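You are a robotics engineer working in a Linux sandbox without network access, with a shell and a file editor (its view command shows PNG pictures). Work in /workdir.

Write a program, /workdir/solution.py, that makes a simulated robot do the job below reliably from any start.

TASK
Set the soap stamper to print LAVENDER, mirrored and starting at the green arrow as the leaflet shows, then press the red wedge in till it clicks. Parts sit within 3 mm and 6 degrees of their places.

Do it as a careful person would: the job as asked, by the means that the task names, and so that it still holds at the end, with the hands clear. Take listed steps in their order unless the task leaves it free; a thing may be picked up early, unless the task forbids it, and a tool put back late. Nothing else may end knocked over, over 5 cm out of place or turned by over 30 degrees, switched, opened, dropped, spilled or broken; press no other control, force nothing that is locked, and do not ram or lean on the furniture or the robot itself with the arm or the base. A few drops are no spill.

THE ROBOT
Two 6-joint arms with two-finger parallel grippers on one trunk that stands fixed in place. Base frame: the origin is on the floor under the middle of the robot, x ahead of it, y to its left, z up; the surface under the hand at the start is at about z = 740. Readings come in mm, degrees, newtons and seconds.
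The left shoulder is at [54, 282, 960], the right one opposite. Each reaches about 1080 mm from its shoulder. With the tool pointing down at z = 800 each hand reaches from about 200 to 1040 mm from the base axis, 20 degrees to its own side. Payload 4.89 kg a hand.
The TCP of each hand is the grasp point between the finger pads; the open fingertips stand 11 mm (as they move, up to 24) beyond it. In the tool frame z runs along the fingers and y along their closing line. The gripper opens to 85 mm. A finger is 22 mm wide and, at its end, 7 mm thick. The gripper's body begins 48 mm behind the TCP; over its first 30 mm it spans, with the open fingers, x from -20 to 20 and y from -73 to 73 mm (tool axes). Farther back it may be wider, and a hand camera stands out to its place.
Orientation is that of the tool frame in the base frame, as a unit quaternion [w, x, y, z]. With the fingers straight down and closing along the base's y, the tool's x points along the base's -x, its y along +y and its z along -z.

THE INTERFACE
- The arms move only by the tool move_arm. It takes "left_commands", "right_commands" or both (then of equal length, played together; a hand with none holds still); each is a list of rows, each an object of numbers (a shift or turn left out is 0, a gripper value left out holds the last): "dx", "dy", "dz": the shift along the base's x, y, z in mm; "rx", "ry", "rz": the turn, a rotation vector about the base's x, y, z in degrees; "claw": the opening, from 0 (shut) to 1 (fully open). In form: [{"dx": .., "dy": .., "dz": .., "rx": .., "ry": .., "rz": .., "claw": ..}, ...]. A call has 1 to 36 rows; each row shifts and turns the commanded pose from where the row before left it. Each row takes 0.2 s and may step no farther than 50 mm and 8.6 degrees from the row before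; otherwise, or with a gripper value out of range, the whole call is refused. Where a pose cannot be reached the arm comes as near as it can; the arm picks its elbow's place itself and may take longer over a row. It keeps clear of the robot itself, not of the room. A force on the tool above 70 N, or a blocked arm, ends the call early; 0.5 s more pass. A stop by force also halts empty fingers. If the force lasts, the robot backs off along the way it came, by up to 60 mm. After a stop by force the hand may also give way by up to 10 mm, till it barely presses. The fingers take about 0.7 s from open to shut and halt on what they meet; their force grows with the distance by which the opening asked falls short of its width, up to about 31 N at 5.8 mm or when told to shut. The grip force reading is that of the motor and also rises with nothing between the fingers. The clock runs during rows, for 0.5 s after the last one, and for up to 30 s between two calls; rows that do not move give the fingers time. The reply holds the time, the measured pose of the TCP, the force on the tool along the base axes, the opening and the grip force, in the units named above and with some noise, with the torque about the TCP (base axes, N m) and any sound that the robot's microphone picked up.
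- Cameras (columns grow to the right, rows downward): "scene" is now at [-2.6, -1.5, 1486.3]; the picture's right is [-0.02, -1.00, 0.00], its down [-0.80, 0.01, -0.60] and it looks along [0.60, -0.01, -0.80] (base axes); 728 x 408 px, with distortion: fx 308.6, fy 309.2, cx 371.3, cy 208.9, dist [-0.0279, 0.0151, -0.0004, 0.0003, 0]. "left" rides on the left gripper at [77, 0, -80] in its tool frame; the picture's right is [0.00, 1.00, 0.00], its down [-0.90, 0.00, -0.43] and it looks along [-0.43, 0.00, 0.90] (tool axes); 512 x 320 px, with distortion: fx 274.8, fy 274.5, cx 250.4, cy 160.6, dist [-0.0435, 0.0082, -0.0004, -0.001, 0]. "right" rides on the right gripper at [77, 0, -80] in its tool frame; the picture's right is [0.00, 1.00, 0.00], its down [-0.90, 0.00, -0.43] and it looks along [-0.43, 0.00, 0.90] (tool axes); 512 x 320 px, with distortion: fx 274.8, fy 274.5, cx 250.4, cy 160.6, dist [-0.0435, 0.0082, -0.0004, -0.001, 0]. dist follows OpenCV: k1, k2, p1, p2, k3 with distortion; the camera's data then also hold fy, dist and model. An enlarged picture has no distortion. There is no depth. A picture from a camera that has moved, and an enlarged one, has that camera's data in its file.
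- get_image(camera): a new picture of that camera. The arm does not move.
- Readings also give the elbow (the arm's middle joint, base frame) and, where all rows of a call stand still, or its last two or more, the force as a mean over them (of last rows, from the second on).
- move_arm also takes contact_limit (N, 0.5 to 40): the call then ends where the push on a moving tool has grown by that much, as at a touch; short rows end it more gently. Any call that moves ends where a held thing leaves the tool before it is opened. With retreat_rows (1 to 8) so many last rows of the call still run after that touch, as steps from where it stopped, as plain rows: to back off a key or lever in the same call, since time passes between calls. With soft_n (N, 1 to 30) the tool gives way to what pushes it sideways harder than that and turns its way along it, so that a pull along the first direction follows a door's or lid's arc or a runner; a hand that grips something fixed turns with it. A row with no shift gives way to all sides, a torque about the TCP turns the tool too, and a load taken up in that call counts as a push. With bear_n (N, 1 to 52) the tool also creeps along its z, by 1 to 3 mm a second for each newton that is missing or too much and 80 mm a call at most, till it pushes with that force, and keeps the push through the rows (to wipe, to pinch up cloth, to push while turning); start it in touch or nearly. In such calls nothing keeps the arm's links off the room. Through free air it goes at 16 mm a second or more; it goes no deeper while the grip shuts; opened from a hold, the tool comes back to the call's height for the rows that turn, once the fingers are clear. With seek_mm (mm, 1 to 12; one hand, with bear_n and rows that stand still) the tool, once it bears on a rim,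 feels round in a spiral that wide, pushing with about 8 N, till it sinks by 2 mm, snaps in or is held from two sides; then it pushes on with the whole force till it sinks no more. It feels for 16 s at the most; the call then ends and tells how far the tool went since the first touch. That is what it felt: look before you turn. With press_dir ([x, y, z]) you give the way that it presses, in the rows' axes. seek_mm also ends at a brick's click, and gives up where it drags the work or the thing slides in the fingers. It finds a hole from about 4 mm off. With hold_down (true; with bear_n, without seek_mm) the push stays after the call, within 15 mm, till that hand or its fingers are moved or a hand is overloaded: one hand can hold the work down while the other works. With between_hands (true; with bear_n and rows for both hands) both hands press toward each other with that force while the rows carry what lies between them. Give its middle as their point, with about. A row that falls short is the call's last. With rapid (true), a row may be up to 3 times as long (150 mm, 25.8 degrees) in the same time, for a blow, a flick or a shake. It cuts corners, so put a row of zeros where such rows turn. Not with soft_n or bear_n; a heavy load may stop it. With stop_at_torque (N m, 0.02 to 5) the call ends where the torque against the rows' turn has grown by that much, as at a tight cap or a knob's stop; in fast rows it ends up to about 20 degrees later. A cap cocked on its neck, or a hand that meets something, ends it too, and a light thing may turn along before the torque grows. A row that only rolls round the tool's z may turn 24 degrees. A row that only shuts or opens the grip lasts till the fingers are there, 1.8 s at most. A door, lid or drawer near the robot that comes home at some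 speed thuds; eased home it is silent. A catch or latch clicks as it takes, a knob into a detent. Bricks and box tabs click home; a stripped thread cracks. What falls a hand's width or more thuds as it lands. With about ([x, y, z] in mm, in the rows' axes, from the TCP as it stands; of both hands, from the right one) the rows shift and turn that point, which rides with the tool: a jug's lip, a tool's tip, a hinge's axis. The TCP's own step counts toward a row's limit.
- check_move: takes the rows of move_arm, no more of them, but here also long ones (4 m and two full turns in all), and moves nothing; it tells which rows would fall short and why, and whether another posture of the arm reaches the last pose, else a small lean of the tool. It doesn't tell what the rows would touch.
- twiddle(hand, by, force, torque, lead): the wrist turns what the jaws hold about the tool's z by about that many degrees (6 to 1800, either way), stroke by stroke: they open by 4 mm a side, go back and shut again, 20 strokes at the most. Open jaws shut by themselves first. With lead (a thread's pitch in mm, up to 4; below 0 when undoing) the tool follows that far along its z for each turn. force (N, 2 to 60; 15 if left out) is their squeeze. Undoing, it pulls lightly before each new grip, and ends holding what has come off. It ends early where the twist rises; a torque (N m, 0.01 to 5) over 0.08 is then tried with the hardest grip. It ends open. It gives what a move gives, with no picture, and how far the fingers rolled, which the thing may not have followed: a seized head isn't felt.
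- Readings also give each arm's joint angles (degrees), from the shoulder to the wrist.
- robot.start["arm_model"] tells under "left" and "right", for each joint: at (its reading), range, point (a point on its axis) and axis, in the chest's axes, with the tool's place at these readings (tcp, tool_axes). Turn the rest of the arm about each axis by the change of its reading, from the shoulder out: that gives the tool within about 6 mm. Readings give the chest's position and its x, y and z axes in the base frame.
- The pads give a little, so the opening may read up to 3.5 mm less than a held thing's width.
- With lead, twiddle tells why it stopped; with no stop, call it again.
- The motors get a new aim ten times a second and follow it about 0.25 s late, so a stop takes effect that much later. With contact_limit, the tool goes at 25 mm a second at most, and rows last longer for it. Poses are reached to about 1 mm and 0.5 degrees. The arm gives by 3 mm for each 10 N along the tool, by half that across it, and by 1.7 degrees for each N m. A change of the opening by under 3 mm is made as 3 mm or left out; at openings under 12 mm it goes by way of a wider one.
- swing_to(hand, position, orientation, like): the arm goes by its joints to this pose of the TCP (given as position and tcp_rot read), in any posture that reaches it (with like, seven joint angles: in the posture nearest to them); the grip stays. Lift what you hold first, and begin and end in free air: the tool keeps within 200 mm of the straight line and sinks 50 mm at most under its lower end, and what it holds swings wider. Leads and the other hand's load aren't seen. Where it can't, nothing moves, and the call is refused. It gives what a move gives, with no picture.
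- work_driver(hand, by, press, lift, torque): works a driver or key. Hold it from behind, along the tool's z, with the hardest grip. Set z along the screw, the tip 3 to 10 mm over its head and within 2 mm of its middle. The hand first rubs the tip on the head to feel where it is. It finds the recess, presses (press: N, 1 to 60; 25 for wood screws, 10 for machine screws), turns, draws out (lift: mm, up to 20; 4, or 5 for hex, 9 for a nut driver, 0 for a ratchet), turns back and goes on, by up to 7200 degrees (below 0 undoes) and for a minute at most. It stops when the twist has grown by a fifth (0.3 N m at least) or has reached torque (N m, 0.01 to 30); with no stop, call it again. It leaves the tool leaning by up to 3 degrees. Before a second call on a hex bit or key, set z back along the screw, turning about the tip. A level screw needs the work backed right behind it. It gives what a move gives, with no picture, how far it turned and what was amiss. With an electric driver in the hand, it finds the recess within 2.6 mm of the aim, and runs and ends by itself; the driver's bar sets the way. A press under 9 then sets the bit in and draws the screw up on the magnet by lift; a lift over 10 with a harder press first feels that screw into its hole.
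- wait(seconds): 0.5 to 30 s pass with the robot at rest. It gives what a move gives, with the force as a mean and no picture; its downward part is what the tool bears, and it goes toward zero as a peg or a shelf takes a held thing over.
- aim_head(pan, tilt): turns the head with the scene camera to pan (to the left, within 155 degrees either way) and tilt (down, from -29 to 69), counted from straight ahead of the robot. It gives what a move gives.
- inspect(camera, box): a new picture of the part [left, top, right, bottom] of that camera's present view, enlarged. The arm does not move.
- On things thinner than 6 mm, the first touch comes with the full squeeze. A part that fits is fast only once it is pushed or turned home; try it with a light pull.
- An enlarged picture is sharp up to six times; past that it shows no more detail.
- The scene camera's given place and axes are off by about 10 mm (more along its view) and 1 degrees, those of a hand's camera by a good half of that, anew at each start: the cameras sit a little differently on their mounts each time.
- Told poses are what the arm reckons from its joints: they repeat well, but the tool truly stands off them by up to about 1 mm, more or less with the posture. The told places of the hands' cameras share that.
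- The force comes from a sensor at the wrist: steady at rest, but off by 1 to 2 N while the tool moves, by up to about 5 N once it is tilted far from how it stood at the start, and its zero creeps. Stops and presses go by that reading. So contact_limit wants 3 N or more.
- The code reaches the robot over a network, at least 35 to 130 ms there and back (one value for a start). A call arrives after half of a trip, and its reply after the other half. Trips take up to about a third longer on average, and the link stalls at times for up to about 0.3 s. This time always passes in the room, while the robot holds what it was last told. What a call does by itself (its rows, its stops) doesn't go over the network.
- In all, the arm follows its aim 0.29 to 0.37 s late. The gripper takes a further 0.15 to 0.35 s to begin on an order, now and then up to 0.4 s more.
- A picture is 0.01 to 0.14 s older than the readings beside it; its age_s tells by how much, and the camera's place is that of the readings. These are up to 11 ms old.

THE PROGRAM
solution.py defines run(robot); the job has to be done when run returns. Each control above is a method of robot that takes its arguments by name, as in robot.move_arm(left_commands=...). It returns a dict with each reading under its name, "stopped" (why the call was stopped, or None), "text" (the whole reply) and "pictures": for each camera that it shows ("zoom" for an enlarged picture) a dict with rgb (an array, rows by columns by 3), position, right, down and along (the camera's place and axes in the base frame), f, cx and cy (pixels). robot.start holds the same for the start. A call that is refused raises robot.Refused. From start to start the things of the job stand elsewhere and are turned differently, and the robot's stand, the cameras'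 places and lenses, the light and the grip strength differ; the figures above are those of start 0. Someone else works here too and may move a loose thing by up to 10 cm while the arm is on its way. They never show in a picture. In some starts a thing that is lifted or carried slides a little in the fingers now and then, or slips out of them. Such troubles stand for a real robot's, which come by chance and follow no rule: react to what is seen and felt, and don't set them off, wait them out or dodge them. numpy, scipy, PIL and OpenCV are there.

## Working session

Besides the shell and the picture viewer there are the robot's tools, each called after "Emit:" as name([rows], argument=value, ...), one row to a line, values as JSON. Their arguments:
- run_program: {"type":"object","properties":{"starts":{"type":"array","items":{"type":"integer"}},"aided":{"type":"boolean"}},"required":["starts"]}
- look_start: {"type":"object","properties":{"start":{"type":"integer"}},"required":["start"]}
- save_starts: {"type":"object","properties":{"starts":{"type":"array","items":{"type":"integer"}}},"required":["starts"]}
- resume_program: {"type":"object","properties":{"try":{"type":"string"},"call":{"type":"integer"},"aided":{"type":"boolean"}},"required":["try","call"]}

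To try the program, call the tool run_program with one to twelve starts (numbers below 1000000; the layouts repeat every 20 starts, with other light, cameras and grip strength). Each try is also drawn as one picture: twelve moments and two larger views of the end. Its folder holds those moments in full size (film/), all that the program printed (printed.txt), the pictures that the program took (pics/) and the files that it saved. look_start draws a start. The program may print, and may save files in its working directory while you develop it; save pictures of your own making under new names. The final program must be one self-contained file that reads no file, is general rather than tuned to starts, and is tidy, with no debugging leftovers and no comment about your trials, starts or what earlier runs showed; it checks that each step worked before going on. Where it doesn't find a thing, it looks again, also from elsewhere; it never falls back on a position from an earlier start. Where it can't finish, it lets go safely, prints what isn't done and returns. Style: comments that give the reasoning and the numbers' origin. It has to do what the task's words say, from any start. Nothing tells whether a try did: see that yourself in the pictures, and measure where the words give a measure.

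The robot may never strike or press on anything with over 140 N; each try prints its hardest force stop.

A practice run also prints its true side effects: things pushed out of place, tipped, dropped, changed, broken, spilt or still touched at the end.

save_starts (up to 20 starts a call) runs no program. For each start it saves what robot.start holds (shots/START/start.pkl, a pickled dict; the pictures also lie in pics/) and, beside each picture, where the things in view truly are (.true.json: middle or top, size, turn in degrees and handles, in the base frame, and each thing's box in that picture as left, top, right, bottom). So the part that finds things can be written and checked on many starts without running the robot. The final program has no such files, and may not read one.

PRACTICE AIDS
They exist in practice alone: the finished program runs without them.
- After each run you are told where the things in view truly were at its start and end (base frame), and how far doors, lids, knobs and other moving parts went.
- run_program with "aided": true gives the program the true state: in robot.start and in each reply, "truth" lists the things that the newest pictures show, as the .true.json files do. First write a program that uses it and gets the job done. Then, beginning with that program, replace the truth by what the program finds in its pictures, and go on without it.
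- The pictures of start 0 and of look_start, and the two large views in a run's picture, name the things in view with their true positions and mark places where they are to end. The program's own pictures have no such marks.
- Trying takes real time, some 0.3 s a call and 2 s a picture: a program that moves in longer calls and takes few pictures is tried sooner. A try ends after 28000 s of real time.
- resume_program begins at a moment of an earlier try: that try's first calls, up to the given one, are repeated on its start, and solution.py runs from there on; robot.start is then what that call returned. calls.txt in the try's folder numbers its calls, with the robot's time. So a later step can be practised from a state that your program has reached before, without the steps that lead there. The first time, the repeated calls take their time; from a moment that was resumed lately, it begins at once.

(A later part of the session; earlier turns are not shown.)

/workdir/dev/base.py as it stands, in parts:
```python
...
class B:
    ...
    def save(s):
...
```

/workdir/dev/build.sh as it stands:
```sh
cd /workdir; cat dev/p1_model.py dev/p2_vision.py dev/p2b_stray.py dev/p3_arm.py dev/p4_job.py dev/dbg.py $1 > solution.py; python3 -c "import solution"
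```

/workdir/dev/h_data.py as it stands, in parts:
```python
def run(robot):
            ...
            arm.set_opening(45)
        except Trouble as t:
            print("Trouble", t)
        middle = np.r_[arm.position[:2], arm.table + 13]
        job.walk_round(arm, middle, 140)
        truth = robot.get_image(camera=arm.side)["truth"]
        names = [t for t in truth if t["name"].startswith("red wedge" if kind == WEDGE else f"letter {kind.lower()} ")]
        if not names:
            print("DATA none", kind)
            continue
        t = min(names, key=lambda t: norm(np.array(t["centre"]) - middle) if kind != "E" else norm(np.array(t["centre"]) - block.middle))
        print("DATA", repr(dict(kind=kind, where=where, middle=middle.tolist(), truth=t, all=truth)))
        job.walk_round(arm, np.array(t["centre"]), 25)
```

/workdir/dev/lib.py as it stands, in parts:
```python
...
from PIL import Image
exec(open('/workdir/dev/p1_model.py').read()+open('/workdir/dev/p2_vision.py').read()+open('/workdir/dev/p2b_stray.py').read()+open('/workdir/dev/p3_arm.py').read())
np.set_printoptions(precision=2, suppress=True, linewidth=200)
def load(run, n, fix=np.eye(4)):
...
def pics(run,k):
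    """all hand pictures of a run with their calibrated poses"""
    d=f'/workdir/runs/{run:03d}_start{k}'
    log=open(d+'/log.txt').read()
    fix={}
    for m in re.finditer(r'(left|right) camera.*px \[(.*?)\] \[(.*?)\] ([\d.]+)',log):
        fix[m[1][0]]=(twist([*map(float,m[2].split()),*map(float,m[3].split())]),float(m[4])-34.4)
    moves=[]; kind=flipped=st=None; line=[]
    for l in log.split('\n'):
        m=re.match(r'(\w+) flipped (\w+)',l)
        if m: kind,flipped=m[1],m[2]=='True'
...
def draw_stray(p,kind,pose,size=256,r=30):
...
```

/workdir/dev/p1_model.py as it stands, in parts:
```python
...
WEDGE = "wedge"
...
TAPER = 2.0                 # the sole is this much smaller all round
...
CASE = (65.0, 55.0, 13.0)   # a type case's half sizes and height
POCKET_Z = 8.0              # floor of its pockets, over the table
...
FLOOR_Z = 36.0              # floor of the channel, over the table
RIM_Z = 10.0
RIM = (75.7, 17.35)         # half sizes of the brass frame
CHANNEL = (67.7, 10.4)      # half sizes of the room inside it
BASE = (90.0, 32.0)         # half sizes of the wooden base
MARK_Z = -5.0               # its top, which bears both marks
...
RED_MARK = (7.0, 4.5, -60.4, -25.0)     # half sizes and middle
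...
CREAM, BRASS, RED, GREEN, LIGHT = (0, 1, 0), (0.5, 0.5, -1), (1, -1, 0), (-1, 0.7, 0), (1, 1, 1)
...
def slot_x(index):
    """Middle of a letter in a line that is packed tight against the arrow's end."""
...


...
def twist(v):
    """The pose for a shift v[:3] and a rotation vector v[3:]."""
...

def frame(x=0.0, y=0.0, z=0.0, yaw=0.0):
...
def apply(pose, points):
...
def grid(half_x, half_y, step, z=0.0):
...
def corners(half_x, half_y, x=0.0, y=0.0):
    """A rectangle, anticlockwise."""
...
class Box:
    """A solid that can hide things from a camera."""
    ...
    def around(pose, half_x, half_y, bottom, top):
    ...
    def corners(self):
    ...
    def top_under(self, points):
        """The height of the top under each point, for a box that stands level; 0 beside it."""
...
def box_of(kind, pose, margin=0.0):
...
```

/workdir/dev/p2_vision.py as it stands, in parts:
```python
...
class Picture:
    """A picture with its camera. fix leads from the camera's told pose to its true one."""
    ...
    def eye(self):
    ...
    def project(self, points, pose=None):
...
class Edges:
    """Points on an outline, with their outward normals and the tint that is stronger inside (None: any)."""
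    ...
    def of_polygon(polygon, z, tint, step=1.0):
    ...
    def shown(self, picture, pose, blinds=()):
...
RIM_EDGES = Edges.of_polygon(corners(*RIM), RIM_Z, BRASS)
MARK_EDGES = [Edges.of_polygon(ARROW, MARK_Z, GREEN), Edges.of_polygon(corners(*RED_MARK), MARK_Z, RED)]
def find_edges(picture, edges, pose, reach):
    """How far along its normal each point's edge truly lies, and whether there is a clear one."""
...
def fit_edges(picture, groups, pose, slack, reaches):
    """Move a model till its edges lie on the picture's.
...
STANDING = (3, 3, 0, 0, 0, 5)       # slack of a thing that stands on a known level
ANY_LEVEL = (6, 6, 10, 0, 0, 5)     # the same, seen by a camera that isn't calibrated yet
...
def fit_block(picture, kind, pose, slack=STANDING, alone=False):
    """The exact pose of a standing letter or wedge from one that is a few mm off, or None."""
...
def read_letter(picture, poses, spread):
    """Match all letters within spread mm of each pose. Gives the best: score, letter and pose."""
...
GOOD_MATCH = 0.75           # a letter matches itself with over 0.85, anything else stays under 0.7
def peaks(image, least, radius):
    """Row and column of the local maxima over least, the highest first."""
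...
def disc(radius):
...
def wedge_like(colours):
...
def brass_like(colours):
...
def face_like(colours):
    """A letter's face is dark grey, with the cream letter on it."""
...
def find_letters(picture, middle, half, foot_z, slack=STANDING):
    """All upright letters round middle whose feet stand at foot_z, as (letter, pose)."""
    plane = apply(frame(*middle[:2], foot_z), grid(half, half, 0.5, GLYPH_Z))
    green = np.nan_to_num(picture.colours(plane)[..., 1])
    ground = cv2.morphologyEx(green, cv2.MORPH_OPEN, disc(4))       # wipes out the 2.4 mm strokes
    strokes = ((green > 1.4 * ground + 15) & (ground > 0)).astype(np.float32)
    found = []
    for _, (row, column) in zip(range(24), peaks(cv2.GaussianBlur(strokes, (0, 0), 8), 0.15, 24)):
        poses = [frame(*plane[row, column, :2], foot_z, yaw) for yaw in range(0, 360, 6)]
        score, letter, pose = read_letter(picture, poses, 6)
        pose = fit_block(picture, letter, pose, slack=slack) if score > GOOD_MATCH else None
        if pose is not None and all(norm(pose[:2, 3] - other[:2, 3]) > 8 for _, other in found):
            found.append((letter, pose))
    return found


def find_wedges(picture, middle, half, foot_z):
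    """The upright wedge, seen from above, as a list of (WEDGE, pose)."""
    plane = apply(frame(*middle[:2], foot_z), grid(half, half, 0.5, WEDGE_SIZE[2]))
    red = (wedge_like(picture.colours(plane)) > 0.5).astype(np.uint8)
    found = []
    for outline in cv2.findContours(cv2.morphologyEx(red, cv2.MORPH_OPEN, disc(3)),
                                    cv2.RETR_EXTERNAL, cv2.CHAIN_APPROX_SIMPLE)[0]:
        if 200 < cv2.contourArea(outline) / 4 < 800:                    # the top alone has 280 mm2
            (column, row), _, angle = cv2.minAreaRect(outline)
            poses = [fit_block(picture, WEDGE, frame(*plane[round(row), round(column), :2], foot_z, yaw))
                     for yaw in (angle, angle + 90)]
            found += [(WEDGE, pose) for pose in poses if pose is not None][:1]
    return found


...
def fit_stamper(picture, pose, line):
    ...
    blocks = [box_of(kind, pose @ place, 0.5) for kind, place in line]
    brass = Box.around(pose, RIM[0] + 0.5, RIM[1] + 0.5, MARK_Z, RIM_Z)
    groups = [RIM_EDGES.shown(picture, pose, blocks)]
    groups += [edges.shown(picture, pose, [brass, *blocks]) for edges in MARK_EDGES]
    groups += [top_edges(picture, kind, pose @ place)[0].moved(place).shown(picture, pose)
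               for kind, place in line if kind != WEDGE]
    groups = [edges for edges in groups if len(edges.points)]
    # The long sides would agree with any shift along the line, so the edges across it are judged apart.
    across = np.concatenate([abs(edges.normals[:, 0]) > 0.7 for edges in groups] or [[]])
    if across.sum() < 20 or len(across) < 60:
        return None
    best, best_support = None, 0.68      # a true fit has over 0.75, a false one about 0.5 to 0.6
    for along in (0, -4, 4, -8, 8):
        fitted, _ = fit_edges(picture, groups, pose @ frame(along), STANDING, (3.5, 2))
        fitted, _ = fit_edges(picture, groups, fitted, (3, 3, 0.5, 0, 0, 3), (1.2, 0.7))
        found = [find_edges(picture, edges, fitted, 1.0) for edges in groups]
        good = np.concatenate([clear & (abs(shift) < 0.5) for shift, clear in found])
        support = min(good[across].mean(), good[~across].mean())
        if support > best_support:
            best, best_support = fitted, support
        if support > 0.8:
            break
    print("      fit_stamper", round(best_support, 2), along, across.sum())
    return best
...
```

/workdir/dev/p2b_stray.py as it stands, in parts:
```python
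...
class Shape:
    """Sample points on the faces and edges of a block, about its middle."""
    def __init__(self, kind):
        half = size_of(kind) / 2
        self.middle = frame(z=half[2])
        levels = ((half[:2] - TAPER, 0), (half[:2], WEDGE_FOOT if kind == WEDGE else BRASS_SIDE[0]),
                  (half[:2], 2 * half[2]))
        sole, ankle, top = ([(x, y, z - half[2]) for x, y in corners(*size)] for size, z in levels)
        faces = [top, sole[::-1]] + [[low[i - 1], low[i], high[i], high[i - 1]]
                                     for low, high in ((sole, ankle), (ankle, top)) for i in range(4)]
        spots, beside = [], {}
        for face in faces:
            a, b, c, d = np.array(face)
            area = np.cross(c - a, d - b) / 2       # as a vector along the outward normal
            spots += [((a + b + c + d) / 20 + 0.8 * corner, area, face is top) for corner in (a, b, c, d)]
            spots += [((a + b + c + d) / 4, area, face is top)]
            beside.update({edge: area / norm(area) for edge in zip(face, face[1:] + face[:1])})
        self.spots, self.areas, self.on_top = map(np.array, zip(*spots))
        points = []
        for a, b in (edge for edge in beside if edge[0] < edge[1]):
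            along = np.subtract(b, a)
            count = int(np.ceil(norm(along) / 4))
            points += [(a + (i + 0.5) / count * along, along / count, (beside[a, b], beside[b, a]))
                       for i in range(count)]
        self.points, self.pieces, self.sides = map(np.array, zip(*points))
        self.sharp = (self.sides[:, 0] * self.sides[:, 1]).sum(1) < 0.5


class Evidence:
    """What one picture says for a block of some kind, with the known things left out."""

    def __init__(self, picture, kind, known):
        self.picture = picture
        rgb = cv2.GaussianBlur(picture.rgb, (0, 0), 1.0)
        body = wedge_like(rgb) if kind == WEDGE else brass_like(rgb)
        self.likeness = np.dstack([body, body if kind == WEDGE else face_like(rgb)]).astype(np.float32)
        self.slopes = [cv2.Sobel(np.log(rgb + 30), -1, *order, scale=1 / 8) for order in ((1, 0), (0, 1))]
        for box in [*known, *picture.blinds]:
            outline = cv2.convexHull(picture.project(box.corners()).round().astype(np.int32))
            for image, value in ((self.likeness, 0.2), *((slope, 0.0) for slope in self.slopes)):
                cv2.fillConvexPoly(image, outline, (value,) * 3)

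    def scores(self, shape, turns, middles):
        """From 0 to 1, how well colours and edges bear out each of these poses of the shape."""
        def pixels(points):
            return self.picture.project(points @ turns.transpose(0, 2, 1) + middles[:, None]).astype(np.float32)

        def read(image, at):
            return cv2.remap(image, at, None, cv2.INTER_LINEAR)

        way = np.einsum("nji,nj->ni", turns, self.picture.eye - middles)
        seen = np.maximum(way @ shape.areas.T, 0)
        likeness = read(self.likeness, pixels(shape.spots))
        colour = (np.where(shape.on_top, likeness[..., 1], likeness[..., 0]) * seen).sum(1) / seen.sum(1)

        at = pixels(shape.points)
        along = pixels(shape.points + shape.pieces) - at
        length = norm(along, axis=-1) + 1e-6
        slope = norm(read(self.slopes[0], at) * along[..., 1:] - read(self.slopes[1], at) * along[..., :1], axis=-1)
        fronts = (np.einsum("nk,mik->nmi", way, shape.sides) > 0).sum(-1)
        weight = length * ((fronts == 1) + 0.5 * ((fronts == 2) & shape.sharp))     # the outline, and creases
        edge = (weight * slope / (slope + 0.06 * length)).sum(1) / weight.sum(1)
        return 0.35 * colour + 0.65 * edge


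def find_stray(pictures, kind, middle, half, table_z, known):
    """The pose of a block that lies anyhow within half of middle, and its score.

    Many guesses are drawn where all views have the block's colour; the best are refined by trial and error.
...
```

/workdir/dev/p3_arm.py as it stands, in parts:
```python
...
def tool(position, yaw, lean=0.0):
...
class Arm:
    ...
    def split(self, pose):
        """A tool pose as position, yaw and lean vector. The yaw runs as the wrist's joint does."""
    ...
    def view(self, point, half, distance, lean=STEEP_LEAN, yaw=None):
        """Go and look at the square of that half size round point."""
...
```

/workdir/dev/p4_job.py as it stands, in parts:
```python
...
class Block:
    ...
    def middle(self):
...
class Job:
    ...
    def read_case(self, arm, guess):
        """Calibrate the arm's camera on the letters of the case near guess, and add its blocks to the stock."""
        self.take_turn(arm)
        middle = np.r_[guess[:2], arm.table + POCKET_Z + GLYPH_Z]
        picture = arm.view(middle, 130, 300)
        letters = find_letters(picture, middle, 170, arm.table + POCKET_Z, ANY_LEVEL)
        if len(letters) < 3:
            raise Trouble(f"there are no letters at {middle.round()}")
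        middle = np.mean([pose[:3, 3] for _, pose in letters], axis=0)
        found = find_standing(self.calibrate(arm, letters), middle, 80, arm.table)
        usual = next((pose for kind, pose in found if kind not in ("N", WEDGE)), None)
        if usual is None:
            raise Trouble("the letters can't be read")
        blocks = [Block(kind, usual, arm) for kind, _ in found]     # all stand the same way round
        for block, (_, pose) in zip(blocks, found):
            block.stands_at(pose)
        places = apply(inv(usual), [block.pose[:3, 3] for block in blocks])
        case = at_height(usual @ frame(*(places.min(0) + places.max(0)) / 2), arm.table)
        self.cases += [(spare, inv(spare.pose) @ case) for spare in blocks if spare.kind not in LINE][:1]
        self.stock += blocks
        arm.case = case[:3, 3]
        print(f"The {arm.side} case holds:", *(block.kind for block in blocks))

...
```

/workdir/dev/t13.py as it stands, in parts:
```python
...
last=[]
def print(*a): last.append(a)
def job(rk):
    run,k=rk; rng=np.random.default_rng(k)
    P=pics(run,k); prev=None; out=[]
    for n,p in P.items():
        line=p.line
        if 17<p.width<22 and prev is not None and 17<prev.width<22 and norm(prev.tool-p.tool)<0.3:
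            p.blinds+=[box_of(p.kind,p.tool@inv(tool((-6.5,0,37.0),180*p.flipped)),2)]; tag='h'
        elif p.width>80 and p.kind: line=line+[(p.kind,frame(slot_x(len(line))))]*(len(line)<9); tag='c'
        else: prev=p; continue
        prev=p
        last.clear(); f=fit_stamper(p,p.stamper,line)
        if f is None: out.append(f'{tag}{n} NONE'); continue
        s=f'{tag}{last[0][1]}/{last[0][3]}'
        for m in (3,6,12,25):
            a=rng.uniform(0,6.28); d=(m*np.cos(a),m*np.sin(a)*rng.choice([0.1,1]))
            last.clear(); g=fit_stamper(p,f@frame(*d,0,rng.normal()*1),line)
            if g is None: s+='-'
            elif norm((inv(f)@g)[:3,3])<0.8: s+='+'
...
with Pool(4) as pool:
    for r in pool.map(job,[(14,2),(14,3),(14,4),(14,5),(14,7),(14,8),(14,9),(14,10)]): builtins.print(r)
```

View /tmp/s.png

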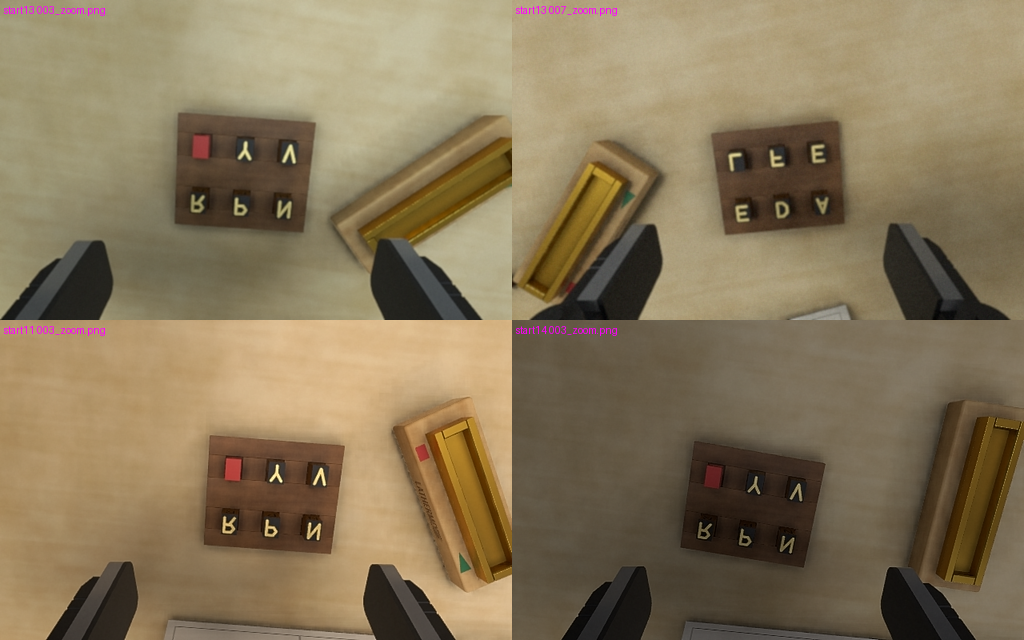

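```bash
cd /workdir && python3 - <<'E'
s=open('dev/p2_vision.py').read()
a=s.index("    ground = cv2.morphologyEx(green"); b=s.index("def find_wedges(")
s=s[:a]+'''    ground = cv2.morphologyEx(green, cv2.MORPH_OPEN, disc(6))       # wipes out the 2.4 mm strokes, even if blurred
    strokes = ((green > 1.3 * ground + 10) & (ground > 0)).astype(np.float32)
    reads = [read_letter(picture, [frame(*plane[at][:2], foot_z, yaw) for yaw in range(0, 360, 6)], 6)
             for at in itertools.islice(peaks(cv2.GaussianBlur(strokes, (0, 0), 10), 0.08, 26), 30)]
    found = []
    for score, letter, pose in sorted(reads, key=lambda read: -read[0]):
        if score > GOOD_MATCH and all(norm(pose[:2, 3] - other[:2, 3]) > 13 for _, other in found):
            pose = fit_block(picture, letter, pose, slack)
            if pose is not None:
                found.append((letter, pose))
    return found


'''+s[b:]
open('dev/p2_vision.py','w').write(s)
s=open('dev/p4_job.py').read()
s=s.replace('''        letters = find_letters(picture, middle, 170, arm.table + POCKET_Z, ANY_LEVEL)
        if len(letters) < 3:
''','''        letters = find_letters(picture, middle, 170, arm.table + POCKET_Z, ANY_LEVEL)
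        # The case's letters are the largest group within one case's span.
        letters = max(([other for other in letters if norm(other[1][:3, 3] - pose[:3, 3]) < 2 * CASE[1]]
                       for _, pose in letters), key=len, default=[])
        if len(letters) < 3:
''')
open('dev/p4_job.py','w').write(s)
E
cat > dev/t16.py <<'E'
exec(open('dev/lib.py').read())
for k in (11,12,13,14):
    fs=sorted(glob.glob(f'runs/015_start{k}/pics/*zoom.png'))
    for f in (fs[0],fs[6],fs[1]):
        d=json.load(open(f[:-4]+'.json')); d['rgb']=np.array(Image.open(f).convert('RGB')); p=Picture(d)
        mid=p.eye+p.pose[:3,2]*(p.eye[2]-774)/-p.pose[2,2]; t=time.time()
        print(k,round(p.focal[0]),[l for l,_ in find_letters(p,mid,170,748,ANY_LEVEL)],round(time.time()-t,1))
E
python3 dev/t16.py; grep -h DATA runs/015_start1[14]/log.txt | python3 -c "
import sys
for l in sys.stdin:
    if 'none' in l[:12]: print(l); continue
    d=eval(l[5:]); print(d['kind'],d['where'],d['truth'])"; grep -vE "^      \[|DATA" runs/015_start11/log.txt | head -50
```

```text
11 334 ['Y', 'V', 'P', 'N', 'R'] 3.1
11 308 ['L', 'F', 'E', 'D', 'E', 'A'] 3.8
11 431 ['P', 'V', 'Y', 'N', 'R'] 1.7
12 339 ['P', 'V', 'Y', 'N', 'R'] 2.7
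12 300 ['L', 'F', 'E', 'E', 'D', 'A'] 3.2
12 401 ['P', 'R', 'V', 'Y', 'N'] 2.3
13 319 ['P', 'V', 'R', 'N', 'Y'] 2.5
13 317 ['P', 'Y', 'V', 'R', 'N'] 2.6
13 312 ['L', 'F', 'E', 'E', 'D', 'A'] 3.0
14 324 ['Y', 'R', 'V', 'N', 'P'] 3.2
14 319 ['L', 'F', 'E', 'A', 'E', 'D'] 3.8
14 428 ['R', 'V', 'Y', 'P', 'N'] 2.4
V line {'name': 'letter v block', 'centre': [603.0, -14.0, 789.0], 'size': [15.0, 20.0, 26.0], 'yaw': 31.0, 'tilt': 0, 'foot_top_z': [776.0, 802.0]}
E lift {'name': 'letter e block', 'centre': [643.0, 168.0, 760.0], 'size': [15.0, 20.0, 26.0], 'yaw': -83.0, 'tilt': 90, 'foot_top_z': [753.0, 768.0]}
wedge table {'name': 'red wedge', 'centre': [468.0, -263.0, 747.0], 'size': [14.0, 20.0, 23.0], 'yaw': 11.0, 'tilt': 90, 'foot_top_z': [740.0, 754.0]}
D table {'name': 'letter d block', 'centre': [430.0, 179.0, 750.0], 'size': [15.0, 20.0, 26.0], 'yaw': -84.0, 'tilt': 90, 'foot_top_z': [740.0, 760.0]}
N case {'name': 'letter n block', 'centre': [552.0, -189.0, 766.0], 'size': [15.0, 20.0, 26.0], 'yaw': -3.0, 'tilt': 0, 'foot_top_z': [753.0, 779.0]}
R rim {'name': 'letter r block', 'centre': [558.0, -43.0, 791.0], 'size': [15.0, 20.0, 26.0], 'yaw': 33.0, 'tilt': 49, 'foot_top_z': [775.0, 807.0]}
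V line {'name': 'letter v block', 'centre': [607.0, 2.0, 792.0], 'size': [15.0, 20.0, 26.0], 'yaw': 179.0, 'tilt': 45, 'foot_top_z': [775.0, 808.0]}
E lift {'name': 'letter e block', 'centre': [647.0, 246.0, 760.0], 'size': [15.0, 20.0, 26.0], 'yaw': -126.0, 'tilt': 90, 'foot_top_z': [753.0, 768.0]}
wedge table {'name': 'red wedge', 'centre': [565.0, -223.0, 747.0], 'size': [14.0, 20.0, 23.0], 'yaw': 124.0, 'tilt': 90, 'foot_top_z': [740.0, 754.0]}
D table {'name': 'letter d block', 'centre': [537.0, 189.0, 753.0], 'size': [15.0, 20.0, 26.0], 'yaw': 142.0, 'tilt': 0, 'foot_top_z': [740.0, 766.0]}
N case {'name': 'letter n block', 'centre': [664.0, -176.0, 760.0], 'size': [15.0, 20.0, 26.0], 'yaw': -136.0, 'tilt': 90, 'foot_top_z': [753.0, 768.0]}
R rim {'name': 'letter r block', 'centre': [686.0, 0.0, 791.0], 'size': [15.0, 20.0, 26.0], 'yaw': 174.0, 'tilt': 56, 'foot_top_z': [775.0, 807.0]}
right camera: 25 sightings fit to 0.16 px [-2.29 -3.77 -8.27] [-0.56 -0.08 -0.57] 774.1647354668705
right camera: 25 sightings fit to 0.12 px [-2.3  -3.74 -8.17] [-0.54 -0.07 -0.52] 774.2004427734867
The right case holds: R N P V Y wedge
left camera: 25 sightings fit to 0.18 px [-5.27 -0.49  0.12] [-0.04 -0.07 -0.12] 775.233461195182
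left camera: 25 sightings fit to 0.20 px [-5.33 -0.59  0.19] [-0.06 -0.05 -0.13] 775.1712967935204
The left case holds: E E F A D L
      fit_stamper 0.8 8 93
stamper at [584.6 -26.  777.7] turned by 31.3
L flipped False
   read L 0.98
   at hover [ 0.16 -0.04  0.  ]
   at grip True [-6.06  0.04 37.95]
      fit_held 1.0 0 0
   held True [-5.8, -0.0, 38.4] tip -1.1 change 0.5
      fit_held 1.0 0 0
   held True [-6.0, -0.0, 38.4] tip -0.4 change 0.2
      fit_stamper 0.71 8 45
   stamper moved [ 0.95  0.05 -1.22] -0.14
      fit_held 0.99 0 0
   held True [-5.2, 0.1, 40.0] tip -2.6 change 1.8
   over [57.77  0.44 12.83] 58.0
   seated True [58.04 -0.07 -0.37]
   slid [59.98 -0.1   0.4 ]
      fit_stamper 0.68 8 71
      fit_stamper 0.99 0 71
   stamper moved [-0.54 -0.41 -0.31] 0.01
   line L 0.23 -0.21 -0.4 |
A flipped False
   read A 0.96
   at hover [ 0.24 -0.15  0.  ]
   at grip True [-6.38 -0.45 36.68]
      fit_held 1.0 0 0
   held True [-6.1, -0.1, 36.7] tip -0.9 change 0.4
      fit_held 1.0 0 0
   held True [-6.2, -0.2, 36.8] tip -0.7 change 0.1
      fit_stamper 1.0 0 48
   stamper moved [ 0.39  0.44 -0.21] -0.02
      fit_held 1.0 0 0
   held True [-6.2, -0.1, 36.7] tip -0.6 change 0.1
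   over [42.64 -0.28 12.8 ] 43.22839207651474
   seated True [42.98 -0.49  0.6 ]
   slid [45.52 -0.52  0.97]
      fit_stamper 0.68 8 101
      fit_stamper 0.99 0 74
   stamper moved [-0.25 -0.7   0.09] 0.01
   line L 0.00 -0.25 0.1 | A 0.55 -0.14 -0.3 |
V flipped False
   read V 0.96
   at hover [-0.36  0.26  0.  ]
   at grip True [-7.01  0.06 36.8 ]
```

```bash
cd /workdir && grep -h fit_stamper runs/015_start14/log.txt; cat > dev/t17.py <<'E'
exec(open('dev/lib.py').read())
ims=[]
for k in (11,14):
    P=pics(15,k); prev=None; c=0
    for n,p in P.items():
        ok = p.kind in('L','A') and (p.width>80 or (prev is not None and 17<p.width<22 and 17<prev.width<22 and norm(prev.tool-p.tool)<0.3))
        prev=p
        if not ok or c>=3: continue
        c+=1
        st=p.stamper
        if p.width>80: p.blinds+=[box_of('L',st@frame(slot_x(len(p.line))),2)]
        else: p.blinds+=[box_of(p.kind,p.tool@inv(tool((-6.5,0,37.0),180*p.flipped)),2)]
        brass = Box.around(st, RIM[0] + 0.5, RIM[1] + 0.5, MARK_Z, RIM_Z)
        G=[RIM_EDGES.shown(p,st)]+[e.shown(p,st,[brass]) for e in MARK_EDGES]
        G=[g for g in G if len(g.points)]
        f,_=fit_edges(p,G,st,STANDING,(3.5,2)); f,_=fit_edges(p,G,f,(3,3,.5,0,0,3),(1.2,.7))
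        im=p.rgb.clip(0,255).astype(np.uint8).copy()
        for g in G:
            s,cl=find_edges(p,g,f,1.0)
            for u,good in zip(p.project(apply(f,g.points)),cl&(abs(s)<.5)): cv2.circle(im,tuple(int(round(v)) for v in u),0 if good else 1,(0,255,255) if good else (255,0,255),-1)
        ims.append(im)
Image.fromarray(np.vstack([np.hstack(ims[:3]),np.hstack(ims[3:6])])).save('/tmp/s.png')
E
python3 dev/t17.py
```

```text
      fit_stamper 0.89 0 97
      fit_stamper 0.9 0 79
      fit_stamper 1.0 0 97
      fit_stamper 0.93 0 104
      fit_stamper 1.0 0 125
```

View /tmp/s.png

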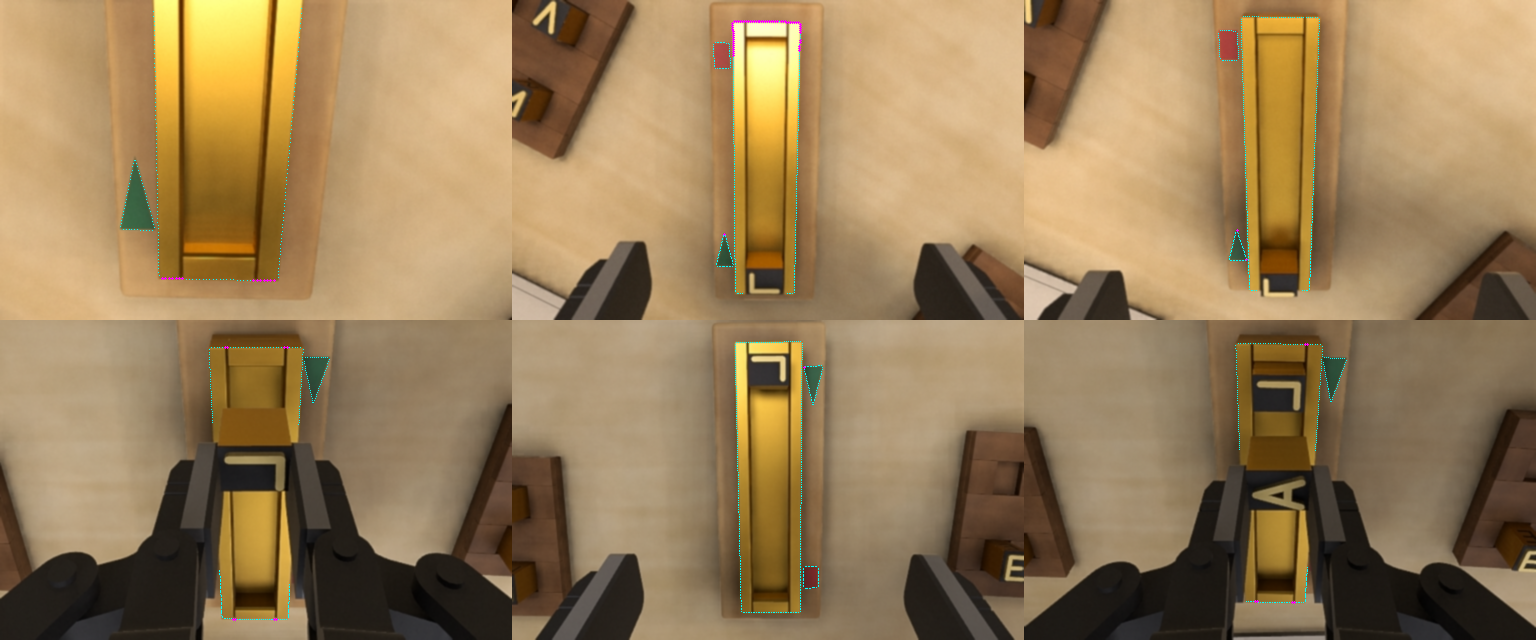

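```bash
cd /workdir && python3 - <<'E'
s=open('dev/p2_vision.py').read()
s=s.replace('''    across = np.concatenate([abs(edges.normals[:, 0]) > 0.7 for edges in groups] or [[]])
    if across.sum() < 20 or len(across) < 60:
        return None
''','''    across = np.concatenate([abs(edges.normals[:, 0]) > 0.2 for edges in groups] or [[]])
    if across.sum() < 30 or len(across) < 70:
        return None
    # Glare can turn the brass white, so once the frame is nearly in place any step in colour counts.
    fine = [Edges(edges.points, edges.normals, None) if edges.tint == BRASS else edges for edges in groups]
''').replace('''        fitted, _ = fit_edges(picture, groups, fitted, (3, 3, 0.5, 0, 0, 3), (1.2, 0.7))
        found = [find_edges(picture, edges, fitted, 1.0) for edges in groups]''','''        fitted, _ = fit_edges(picture, fine, fitted, (3, 3, 0.5, 0, 0, 3), (1.2, 0.7))
        found = [find_edges(picture, edges, fitted, 1.0) for edges in fine]''')
open('dev/p2_vision.py','w').write(s)
s=open('dev/t13.py').read()
s=s.replace("[(14,2),(14,3),(14,4),(14,5),(14,7),(14,8),(14,9),(14,10)]","[(14,2),(14,3),(14,4),(14,5),(14,7),(14,8),(14,9),(14,10)]").replace("s=f'{tag}{last[0][1]}/{last[0][3]}'","s=f'{tag}{last[0][1]}'").replace("(3,6,12,25)","(3,8,14,16,20)").replace("Pool(4)","Pool(2)")
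open('dev/t13.py','w').write(s)
E
python3 dev/t13.py
cat > dev/mk_samples.py <<'E'
exec(open('dev/lib.py').read())
import sys
out=[]
for a in sys.argv[1:]:
    run,k=map(int,a.split('_')); d=f'runs/{run:03d}_start{k}'
    P=pics(run,k); ns=sorted(P)
    anchors=[int(f.split('/')[-1][:3]) for f in sorted(glob.glob(d+'/pics/*_left.png')+glob.glob(d+'/pics/*_right.png')) if not f.split('/')[-1].startswith('000')]
    D=[eval(l[5:]) if not l.startswith('DATA none') else None for l in open(d+'/log.txt') if l.startswith('DATA')]
    for n,dd in zip(anchors,D):
        if dd is None: continue
        i=ns.index(n); dd.update(wide=[P[m] for m in ns[i-3:i]],close=[P[m] for m in ns[i+1:i+4]],name=f"{k} {dd['kind']} {dd['where']}")
        out.append(dd)
import pickle
def strip(p): return dict(p.__dict__,blinds=[b.__dict__ for b in p.blinds],rgb=p.rgb.astype(np.float16))
for dd in out:
    for w in('wide','close'): dd[w]=[strip(p) for p in dd[w]]
pickle.dump(out,open('dev/samples.pkl','wb')); print(len(out))
E
cat >> dev/lib.py <<'E'
def samples():
    out=pickle.load(open('/workdir/dev/samples.pkl','rb'))
    for dd in out:
        for w in('wide','close'):
            ps=[]
            for q in dd[w]:
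                p=Picture.__new__(Picture); p.__dict__.update(q); p.rgb=p.rgb.astype(np.float32); p.blinds=[Box(**b) for b in q['blinds']]; ps.append(p)
            dd[w]=ps
    return out
E
python3 dev/mk_samples.py 15_11 15_14 && python3 - <<'E'
exec(open('/workdir/dev/lib.py').read())
S=samples()
rows=[np.hstack([cv2.resize(p.rgb[:,96:416].clip(0,255).astype(np.uint8),(256,256),interpolation=cv2.INTER_AREA) for p in d['close']]) for d in S]
Image.fromarray(np.hstack([np.vstack(rows[:6]),np.vstack(rows[6:])])).save('/tmp/s.png')
E
```

```text
2: h0.84++-++ c0.95+---- h0.92+++-- c0.94++--- h0.92+++-+ c0.99+++-- h0.99+++-- c0.94+++-- h0.95++--- c0.99++-++ h0.88++--- c0.93+++-- h0.91+++-- c0.91+++-+ h0.81++---
3: h0.85++-+- c0.84++++- h0.9+++-- c0.87+--+- h0.84++--+ c0.82++-+- h0.94++---
4: h0.92++--+ c0.95+--+- h0.97+-+-+
5: h0.97+--+- c0.83+++-+ h0.93++-++ c0.84++--- h0.94+++-- c0.86+--+- h0.85+-+-- c0.87+---- c0.92++--- h0.87++-+- c0.85+--++ h0.92++-++ c0.87+---- h0.93++--- c0.9++-++ h0.94++-+- c0.9+---- c0.92+-+-+
7: h0.92+--+[BAD [-0.4 -0.1 -1.2] 0.83] c0.93++--+ h0.93++-[BAD [-0.3 -0.1 -0.9] 0.79]- c0.94+--+- h0.96+-+-- c0.94++-++ h0.88++--- c0.96++++- h0.99+++-- c0.98+---- h0.92++--- c0.98+---- h0.92+---- c0.98++-+- h0.98+----
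8: h0.92+--+- c0.98+++-+ h0.95++++- c1.0++---
9: h0.95++-+- c0.84+-+++ h0.9++--[BAD [ 1.2 -0.  -0.2] 0.74] c0.86++--- h0.96++--+ c0.87+--+- h0.84++--- c0.89+++-- h186 NONE c0.93+---- h0.88+-+-- c0.97+--+- h0.92+--+- c0.95++-++ h0.96++--+ c0.92+---+ h0.91++---
10: h0.94+++-+
12
```

View /tmp/s.png

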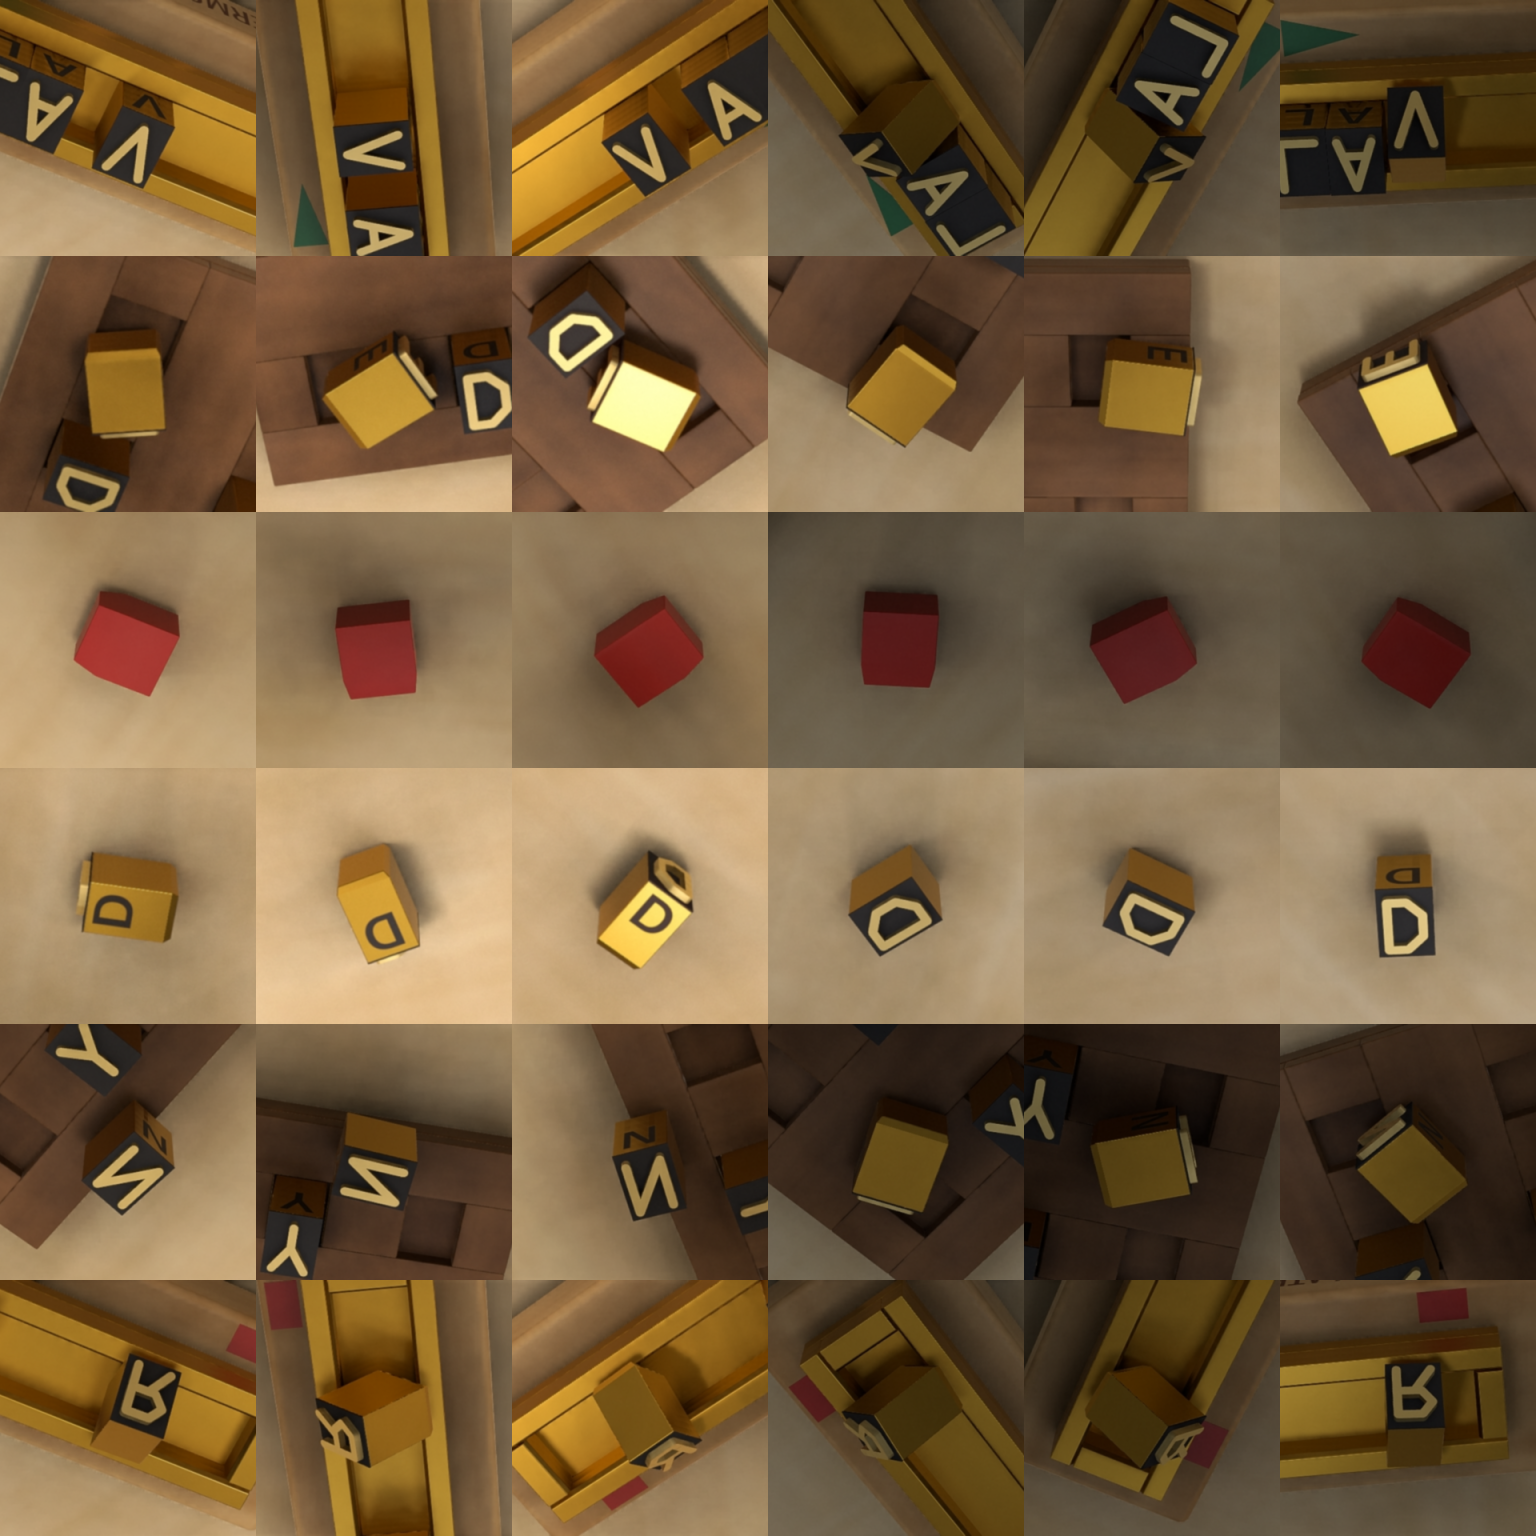

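```bash
cd /workdir && python3 - <<'E'
s=open('dev/p2b_stray.py').read()
a=s.index("class Evidence:")
s=s[:a]+'''class Evidence:
    """What one picture says for a block of some kind, with the stamper and the known blocks left out."""

    def __init__(self, picture, kind, stamper, blocks):
        def outline(points):
            return cv2.convexHull(picture.project(points).round().astype(np.int32))

        self.picture = picture
        per_mm = picture.focal[0] / (picture.eye[2] - stamper[2, 3])
        rgb = cv2.GaussianBlur(picture.rgb, (0, 0), 0.25 * per_mm)
        body = wedge_like(rgb) if kind == WEDGE else brass_like(rgb)
        face = body if kind == WEDGE else cv2.dilate(face_like(rgb), disc(round(1.3 * per_mm)))
        self.likeness = np.dstack([body, face]).astype(np.float32)
        # An edge counts by its share of the steepest slope within 1 mm, so that faint ones count too.
        slopes = [cv2.Sobel(np.log(rgb + 20), -1, *order, scale=per_mm / 8) for order in ((1, 0), (0, 1))]
        steepest = cv2.dilate(norm(np.dstack(slopes), axis=-1), disc(round(per_mm)))
        self.slopes = [slope / (steepest[..., None] + FAINT) for slope in slopes]

        alike = np.zeros(body.shape, np.uint8)      # the stamper's own part of the block's colour
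        cv2.fillConvexPoly(alike, outline(
            Box.around(stamper @ frame(*RED_MARK[2:]), RED_MARK[0] + 1, RED_MARK[1] + 1, MARK_Z, MARK_Z).corners()
            if kind == WEDGE else Box.around(stamper, RIM[0] + 1, RIM[1] + 1, MARK_Z, RIM_Z).corners()), 1)
        self.likeness[alike > 0, 0] *= 0.5
        for size, z in ((RIM, MARK_Z), (RIM, RIM_Z), (CHANNEL, RIM_Z), (CHANNEL, 0)):
            line = Edges.of_polygon(corners(*size), z, None, step=10).points
            for slope in self.slopes:
                cv2.polylines(slope, [outline(apply(stamper, line))], True, (0,) * 3, round(1.5 * per_mm))
        for box in [*blocks, *picture.blinds]:
            for image in (self.likeness, *self.slopes):
                cv2.fillConvexPoly(image, outline(box.corners()), (0,) * 3)

    def scores(self, shape, turns, middles):
        """From 0 to 1, how well colours and edges bear out each of these poses of the shape."""
        def pixels(points):
            return self.picture.project(points @ turns.transpose(0, 2, 1) + middles[:, None]).astype(np.float32)

        def read(image, at):
            return cv2.remap(image, at, None, cv2.INTER_LINEAR)

        way = np.einsum("nji,nj->ni", turns, self.picture.eye - middles)
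        seen = np.maximum(way @ shape.areas.T, 0)
        likeness = read(self.likeness, pixels(shape.spots))
        colour = (np.where(shape.on_top, likeness[..., 1], likeness[..., 0]) * seen).sum(1) / seen.sum(1)

        at = pixels(shape.points)
        along = pixels(shape.points + shape.pieces) - at
        slope = norm(read(self.slopes[0], at) * along[..., 1:] - read(self.slopes[1], at) * along[..., :1], axis=-1)
        fronts = (np.einsum("nk,mik->nmi", way, shape.sides) > 0).sum(-1)
        shown = (fronts == 1) | (fronts == 2) & shape.sharp         # the outline, and the creases within it
        edge = (shown * slope).sum(1) / (shown * norm(along, axis=-1)).sum(1)
        return CW * colour + (1 - CW) * edge


FAINT, CW = 0.08, 0.4
GOOD_STRAY = 0.5


def find_stray(views, kind, middle, half, solids):
    """The pose of a block that lies anyhow within half of middle, on top of these solids, and its score.

    Many guesses are drawn where all views have the block's colours; the best are refined by trial and error.
    """
    shape, chance = Shape(kind), np.random.default_rng(0)
    quarter_turns = Rotation.create_group("O")
    plane = apply(frame(*middle[:2]), grid(half + 30, half + 30, 1))
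    ground = cv2.erode(np.max([solid.top_under(plane) for solid in solids], axis=0).astype(np.float32), disc(2))

    def clearance(turns, middles):
        points = shape.points @ turns.transpose(0, 2, 1) + middles[:, None]
        at = (points - plane[0, 0])[..., :2].astype(np.float32)
        return (points[..., 2] - cv2.remap(ground, at, None, cv2.INTER_NEAREST, borderMode=cv2.BORDER_REPLICATE)).min(1)

    def best_of(turns, middles, groups):
        matrices = turns.as_matrix()
        scores = np.mean([view.scores(shape, matrices, middles) for view in views], axis=0)
        scores -= 0.03 * np.maximum(abs(clearance(matrices, middles) + 1.5) - 4, 0)     # a pocket is 5 mm deep
        best = scores.reshape(groups, -1).argmax(1) + np.arange(groups) * (len(scores) // groups)
        best = best[np.argsort(-scores[best])]
        return turns[best], middles[best], scores[best]

    cells = np.dstack([plane[..., :2], ground + 15])[30:-30, 30:-30]
    weight = np.prod([cv2.remap(view.likeness.max(-1), view.picture.project(cells).astype(np.float32), None,
                                cv2.INTER_LINEAR) + 0.02 for view in views], axis=0).ravel().astype(float)
    count = 12000
    tilt = chance.normal(0, 30, (count, 3)) * (chance.random((count, 1)) < 0.5)
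    turns = (Rotation.from_rotvec(tilt, degrees=True) * Rotation.from_euler("z", chance.uniform(0, 2, (count, 1)))
             * quarter_turns[chance.integers(24, size=count)])
    middles = chance.choice(cells.reshape(-1, 3), count, p=weight / weight.sum())
    middles[:, 2] -= clearance(turns.as_matrix(), middles)
    turns, middles, scores = best_of(turns, middles, 200)
    for spread, kept in zip(np.geomspace(2.5, 0.15, 50), np.geomspace(200, 6, 50).astype(int)):
        tries = 2000 // kept
        parent = np.repeat(np.arange(kept), tries)
        change = spread * chance.normal(size=(len(parent), 6)) * chance.uniform(0, 1.5, (len(parent), 1))
        swap = quarter_turns[chance.integers(24, size=len(parent))].as_rotvec()     # another face uppermost
        swap *= chance.random((len(parent), 1)) < 0.2
        change[::tries], swap[::tries] = 0, 0
        turns, middles, scores = best_of(
            Rotation.from_rotvec(5 * change[:, 3:], degrees=True) * turns[parent] * Rotation.from_rotvec(swap),
            middles[parent] + change[:, :3], kept)
    return twist([*middles[0], *turns[0].as_rotvec(degrees=True)]) @ inv(shape.middle), scores[0]


def stamper_solids(pose):
    """The base, the channel's floor and the four walls round it."""
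    (x, y), (u, v) = RIM, CHANNEL
    walls = [Box(pose @ frame(yaw=yaw), (*low, 0), (*high, RIM_Z))
             for yaw in (0, 180) for low, high in (((-x, v), (x, y)), ((u, -y), (x, y)))]
    return [Box.around(pose, *BASE, -FLOOR_Z, MARK_Z), Box.around(pose, *RIM, MARK_Z, 0), *walls]


'''
s=s.replace("(half[:2] - TAPER, 0)","(half[:2] - TAPER, 0)")
open('dev/p2b_stray.py','w').write(s)
E
cat > dev/t18.py <<'E'
exec(open('dev/lib.py').read())
import sys
from multiprocessing import Pool
for a in sys.argv[1:]: exec(a)
S=samples()
def scene(d):
    p=d['wide'][0]; t=d['truth']; st=p.stamper
    blocks=[box_of(k,st@q,0.5) for k,q in p.line]; sol=[Box.around(frame(z=p.table),2000,2000,-1,0),*stamper_solids(st)]
    off=np.array(st[:3,3])-np.array([x for x in d['all'] if 'stamper b' in x['name']][0]['centre']) if any('stamper b' in x['name'] for x in d['all']) else np.zeros(3)
    off[2]=p.table-740
    for x in d['all']:
        c=np.array(x['centre'])+off
        if 'case' in x['name']: sol.append(Box.around(frame(*c[:2],p.table,x['yaw']),*CASE[:2],0,13))
        if x['name'].startswith(('letter','red')) and x!=t and x['name'][7] not in 'la':
            if x['tilt']==0: blocks.append(box_of('E',frame(*c[:2],x['foot_top_z'][0]+off[2],x['yaw']),2))
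            else: blocks.append(Box.around(frame(*c),15,15,-10,13))
    return st,blocks,sol+blocks,np.array(t['centre'])+off
def job(i):
    d=S[i]; st,blocks,sol,c=scene(d); kind=d['kind']; s=f"{d['name']:15} tilt {d['truth']['tilt']:3}"; t0=time.time()
    for w,mid,half in(('wide',d['middle'],140),('close',c+(3,-3,0),25)):
        V=[Evidence(p,kind,st,blocks) for p in d[w]]
        pose,sc=find_stray(V,kind,mid,half,sol)
        e=apply(pose,(0,0,11.5 if kind==WEDGE else 13.2))-c
        s+=f" | {sc:.2f} err {norm(e):5.1f} tilt {np.degrees(np.arccos(pose[2,2])):3.0f}"
        if w=='wide':
            b=[Box.around(frame(*c),16,16,-13,16)]
            s+=' none %.2f'%find_stray([Evidence(p,kind,st,blocks+b) for p in d[w]],kind,mid,half,sol)[1]
    return s+f' {time.time()-t0:.0f}s',np.hstack([draw_stray(p,kind,pose,200,24) for p in d['close']])
with Pool(2) as pool: R=pool.map(job,range(len(S)))
for r in R: print(r[0])
ims=[r[1] for r in R]
while len(ims)%6: ims.append(ims[0]*0)
cols=[np.vstack(ims[i:i+6]) for i in range(0,len(ims),6)]
Image.fromarray(np.hstack(cols[:2])).save('/tmp/s.png')
if len(cols)>2: Image.fromarray(np.hstack(cols[2:4])).save('/tmp/s2.png')
E
OMP_NUM_THREADS=1 python3 dev/t18.py
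```

```text
11 V line       tilt   0 | 0.37 err  74.4 tilt 105 none 0.39 | 0.46 err   3.5 tilt  15 19s
11 E lift       tilt  90 | 0.56 err   0.7 tilt  87 none 0.32 | 0.63 err   0.8 tilt  92 19s
11 wedge table  tilt  90 | 0.78 err   2.1 tilt  90 none 0.26 | 0.77 err   2.5 tilt  89 19s
11 D table      tilt  90 | 0.58 err   2.3 tilt  97 none 0.26 | 0.69 err   0.5 tilt  91 19s
11 N case       tilt   0 | 0.40 err   2.0 tilt   2 none 0.34 | 0.59 err   2.3 tilt   1 18s
11 R rim        tilt  49 | 0.38 err  17.3 tilt 171 none 0.31 | 0.38 err  18.5 tilt 169 19s
14 V line       tilt  45 | 0.35 err  68.6 tilt  94 none 0.35 | 0.39 err   2.2 tilt  45 18s
14 E lift       tilt  90 | 0.64 err   1.0 tilt  86 none 0.24 | 0.68 err   0.9 tilt  88 20s
14 wedge table  tilt  90 | 0.78 err   1.5 tilt  89 none 0.21 | 0.80 err   1.7 tilt  89 21s
14 D table      tilt   0 | 0.46 err   1.6 tilt   1 none 0.26 | 0.70 err   0.4 tilt   1 19s
14 N case       tilt  90 | 0.63 err   1.0 tilt  91 none 0.29 | 0.64 err   1.8 tilt  93 20s
14 R rim        tilt  56 | 0.34 err  16.2 tilt 172 none 0.32 | 0.36 err  16.1 tilt 168 19s
```

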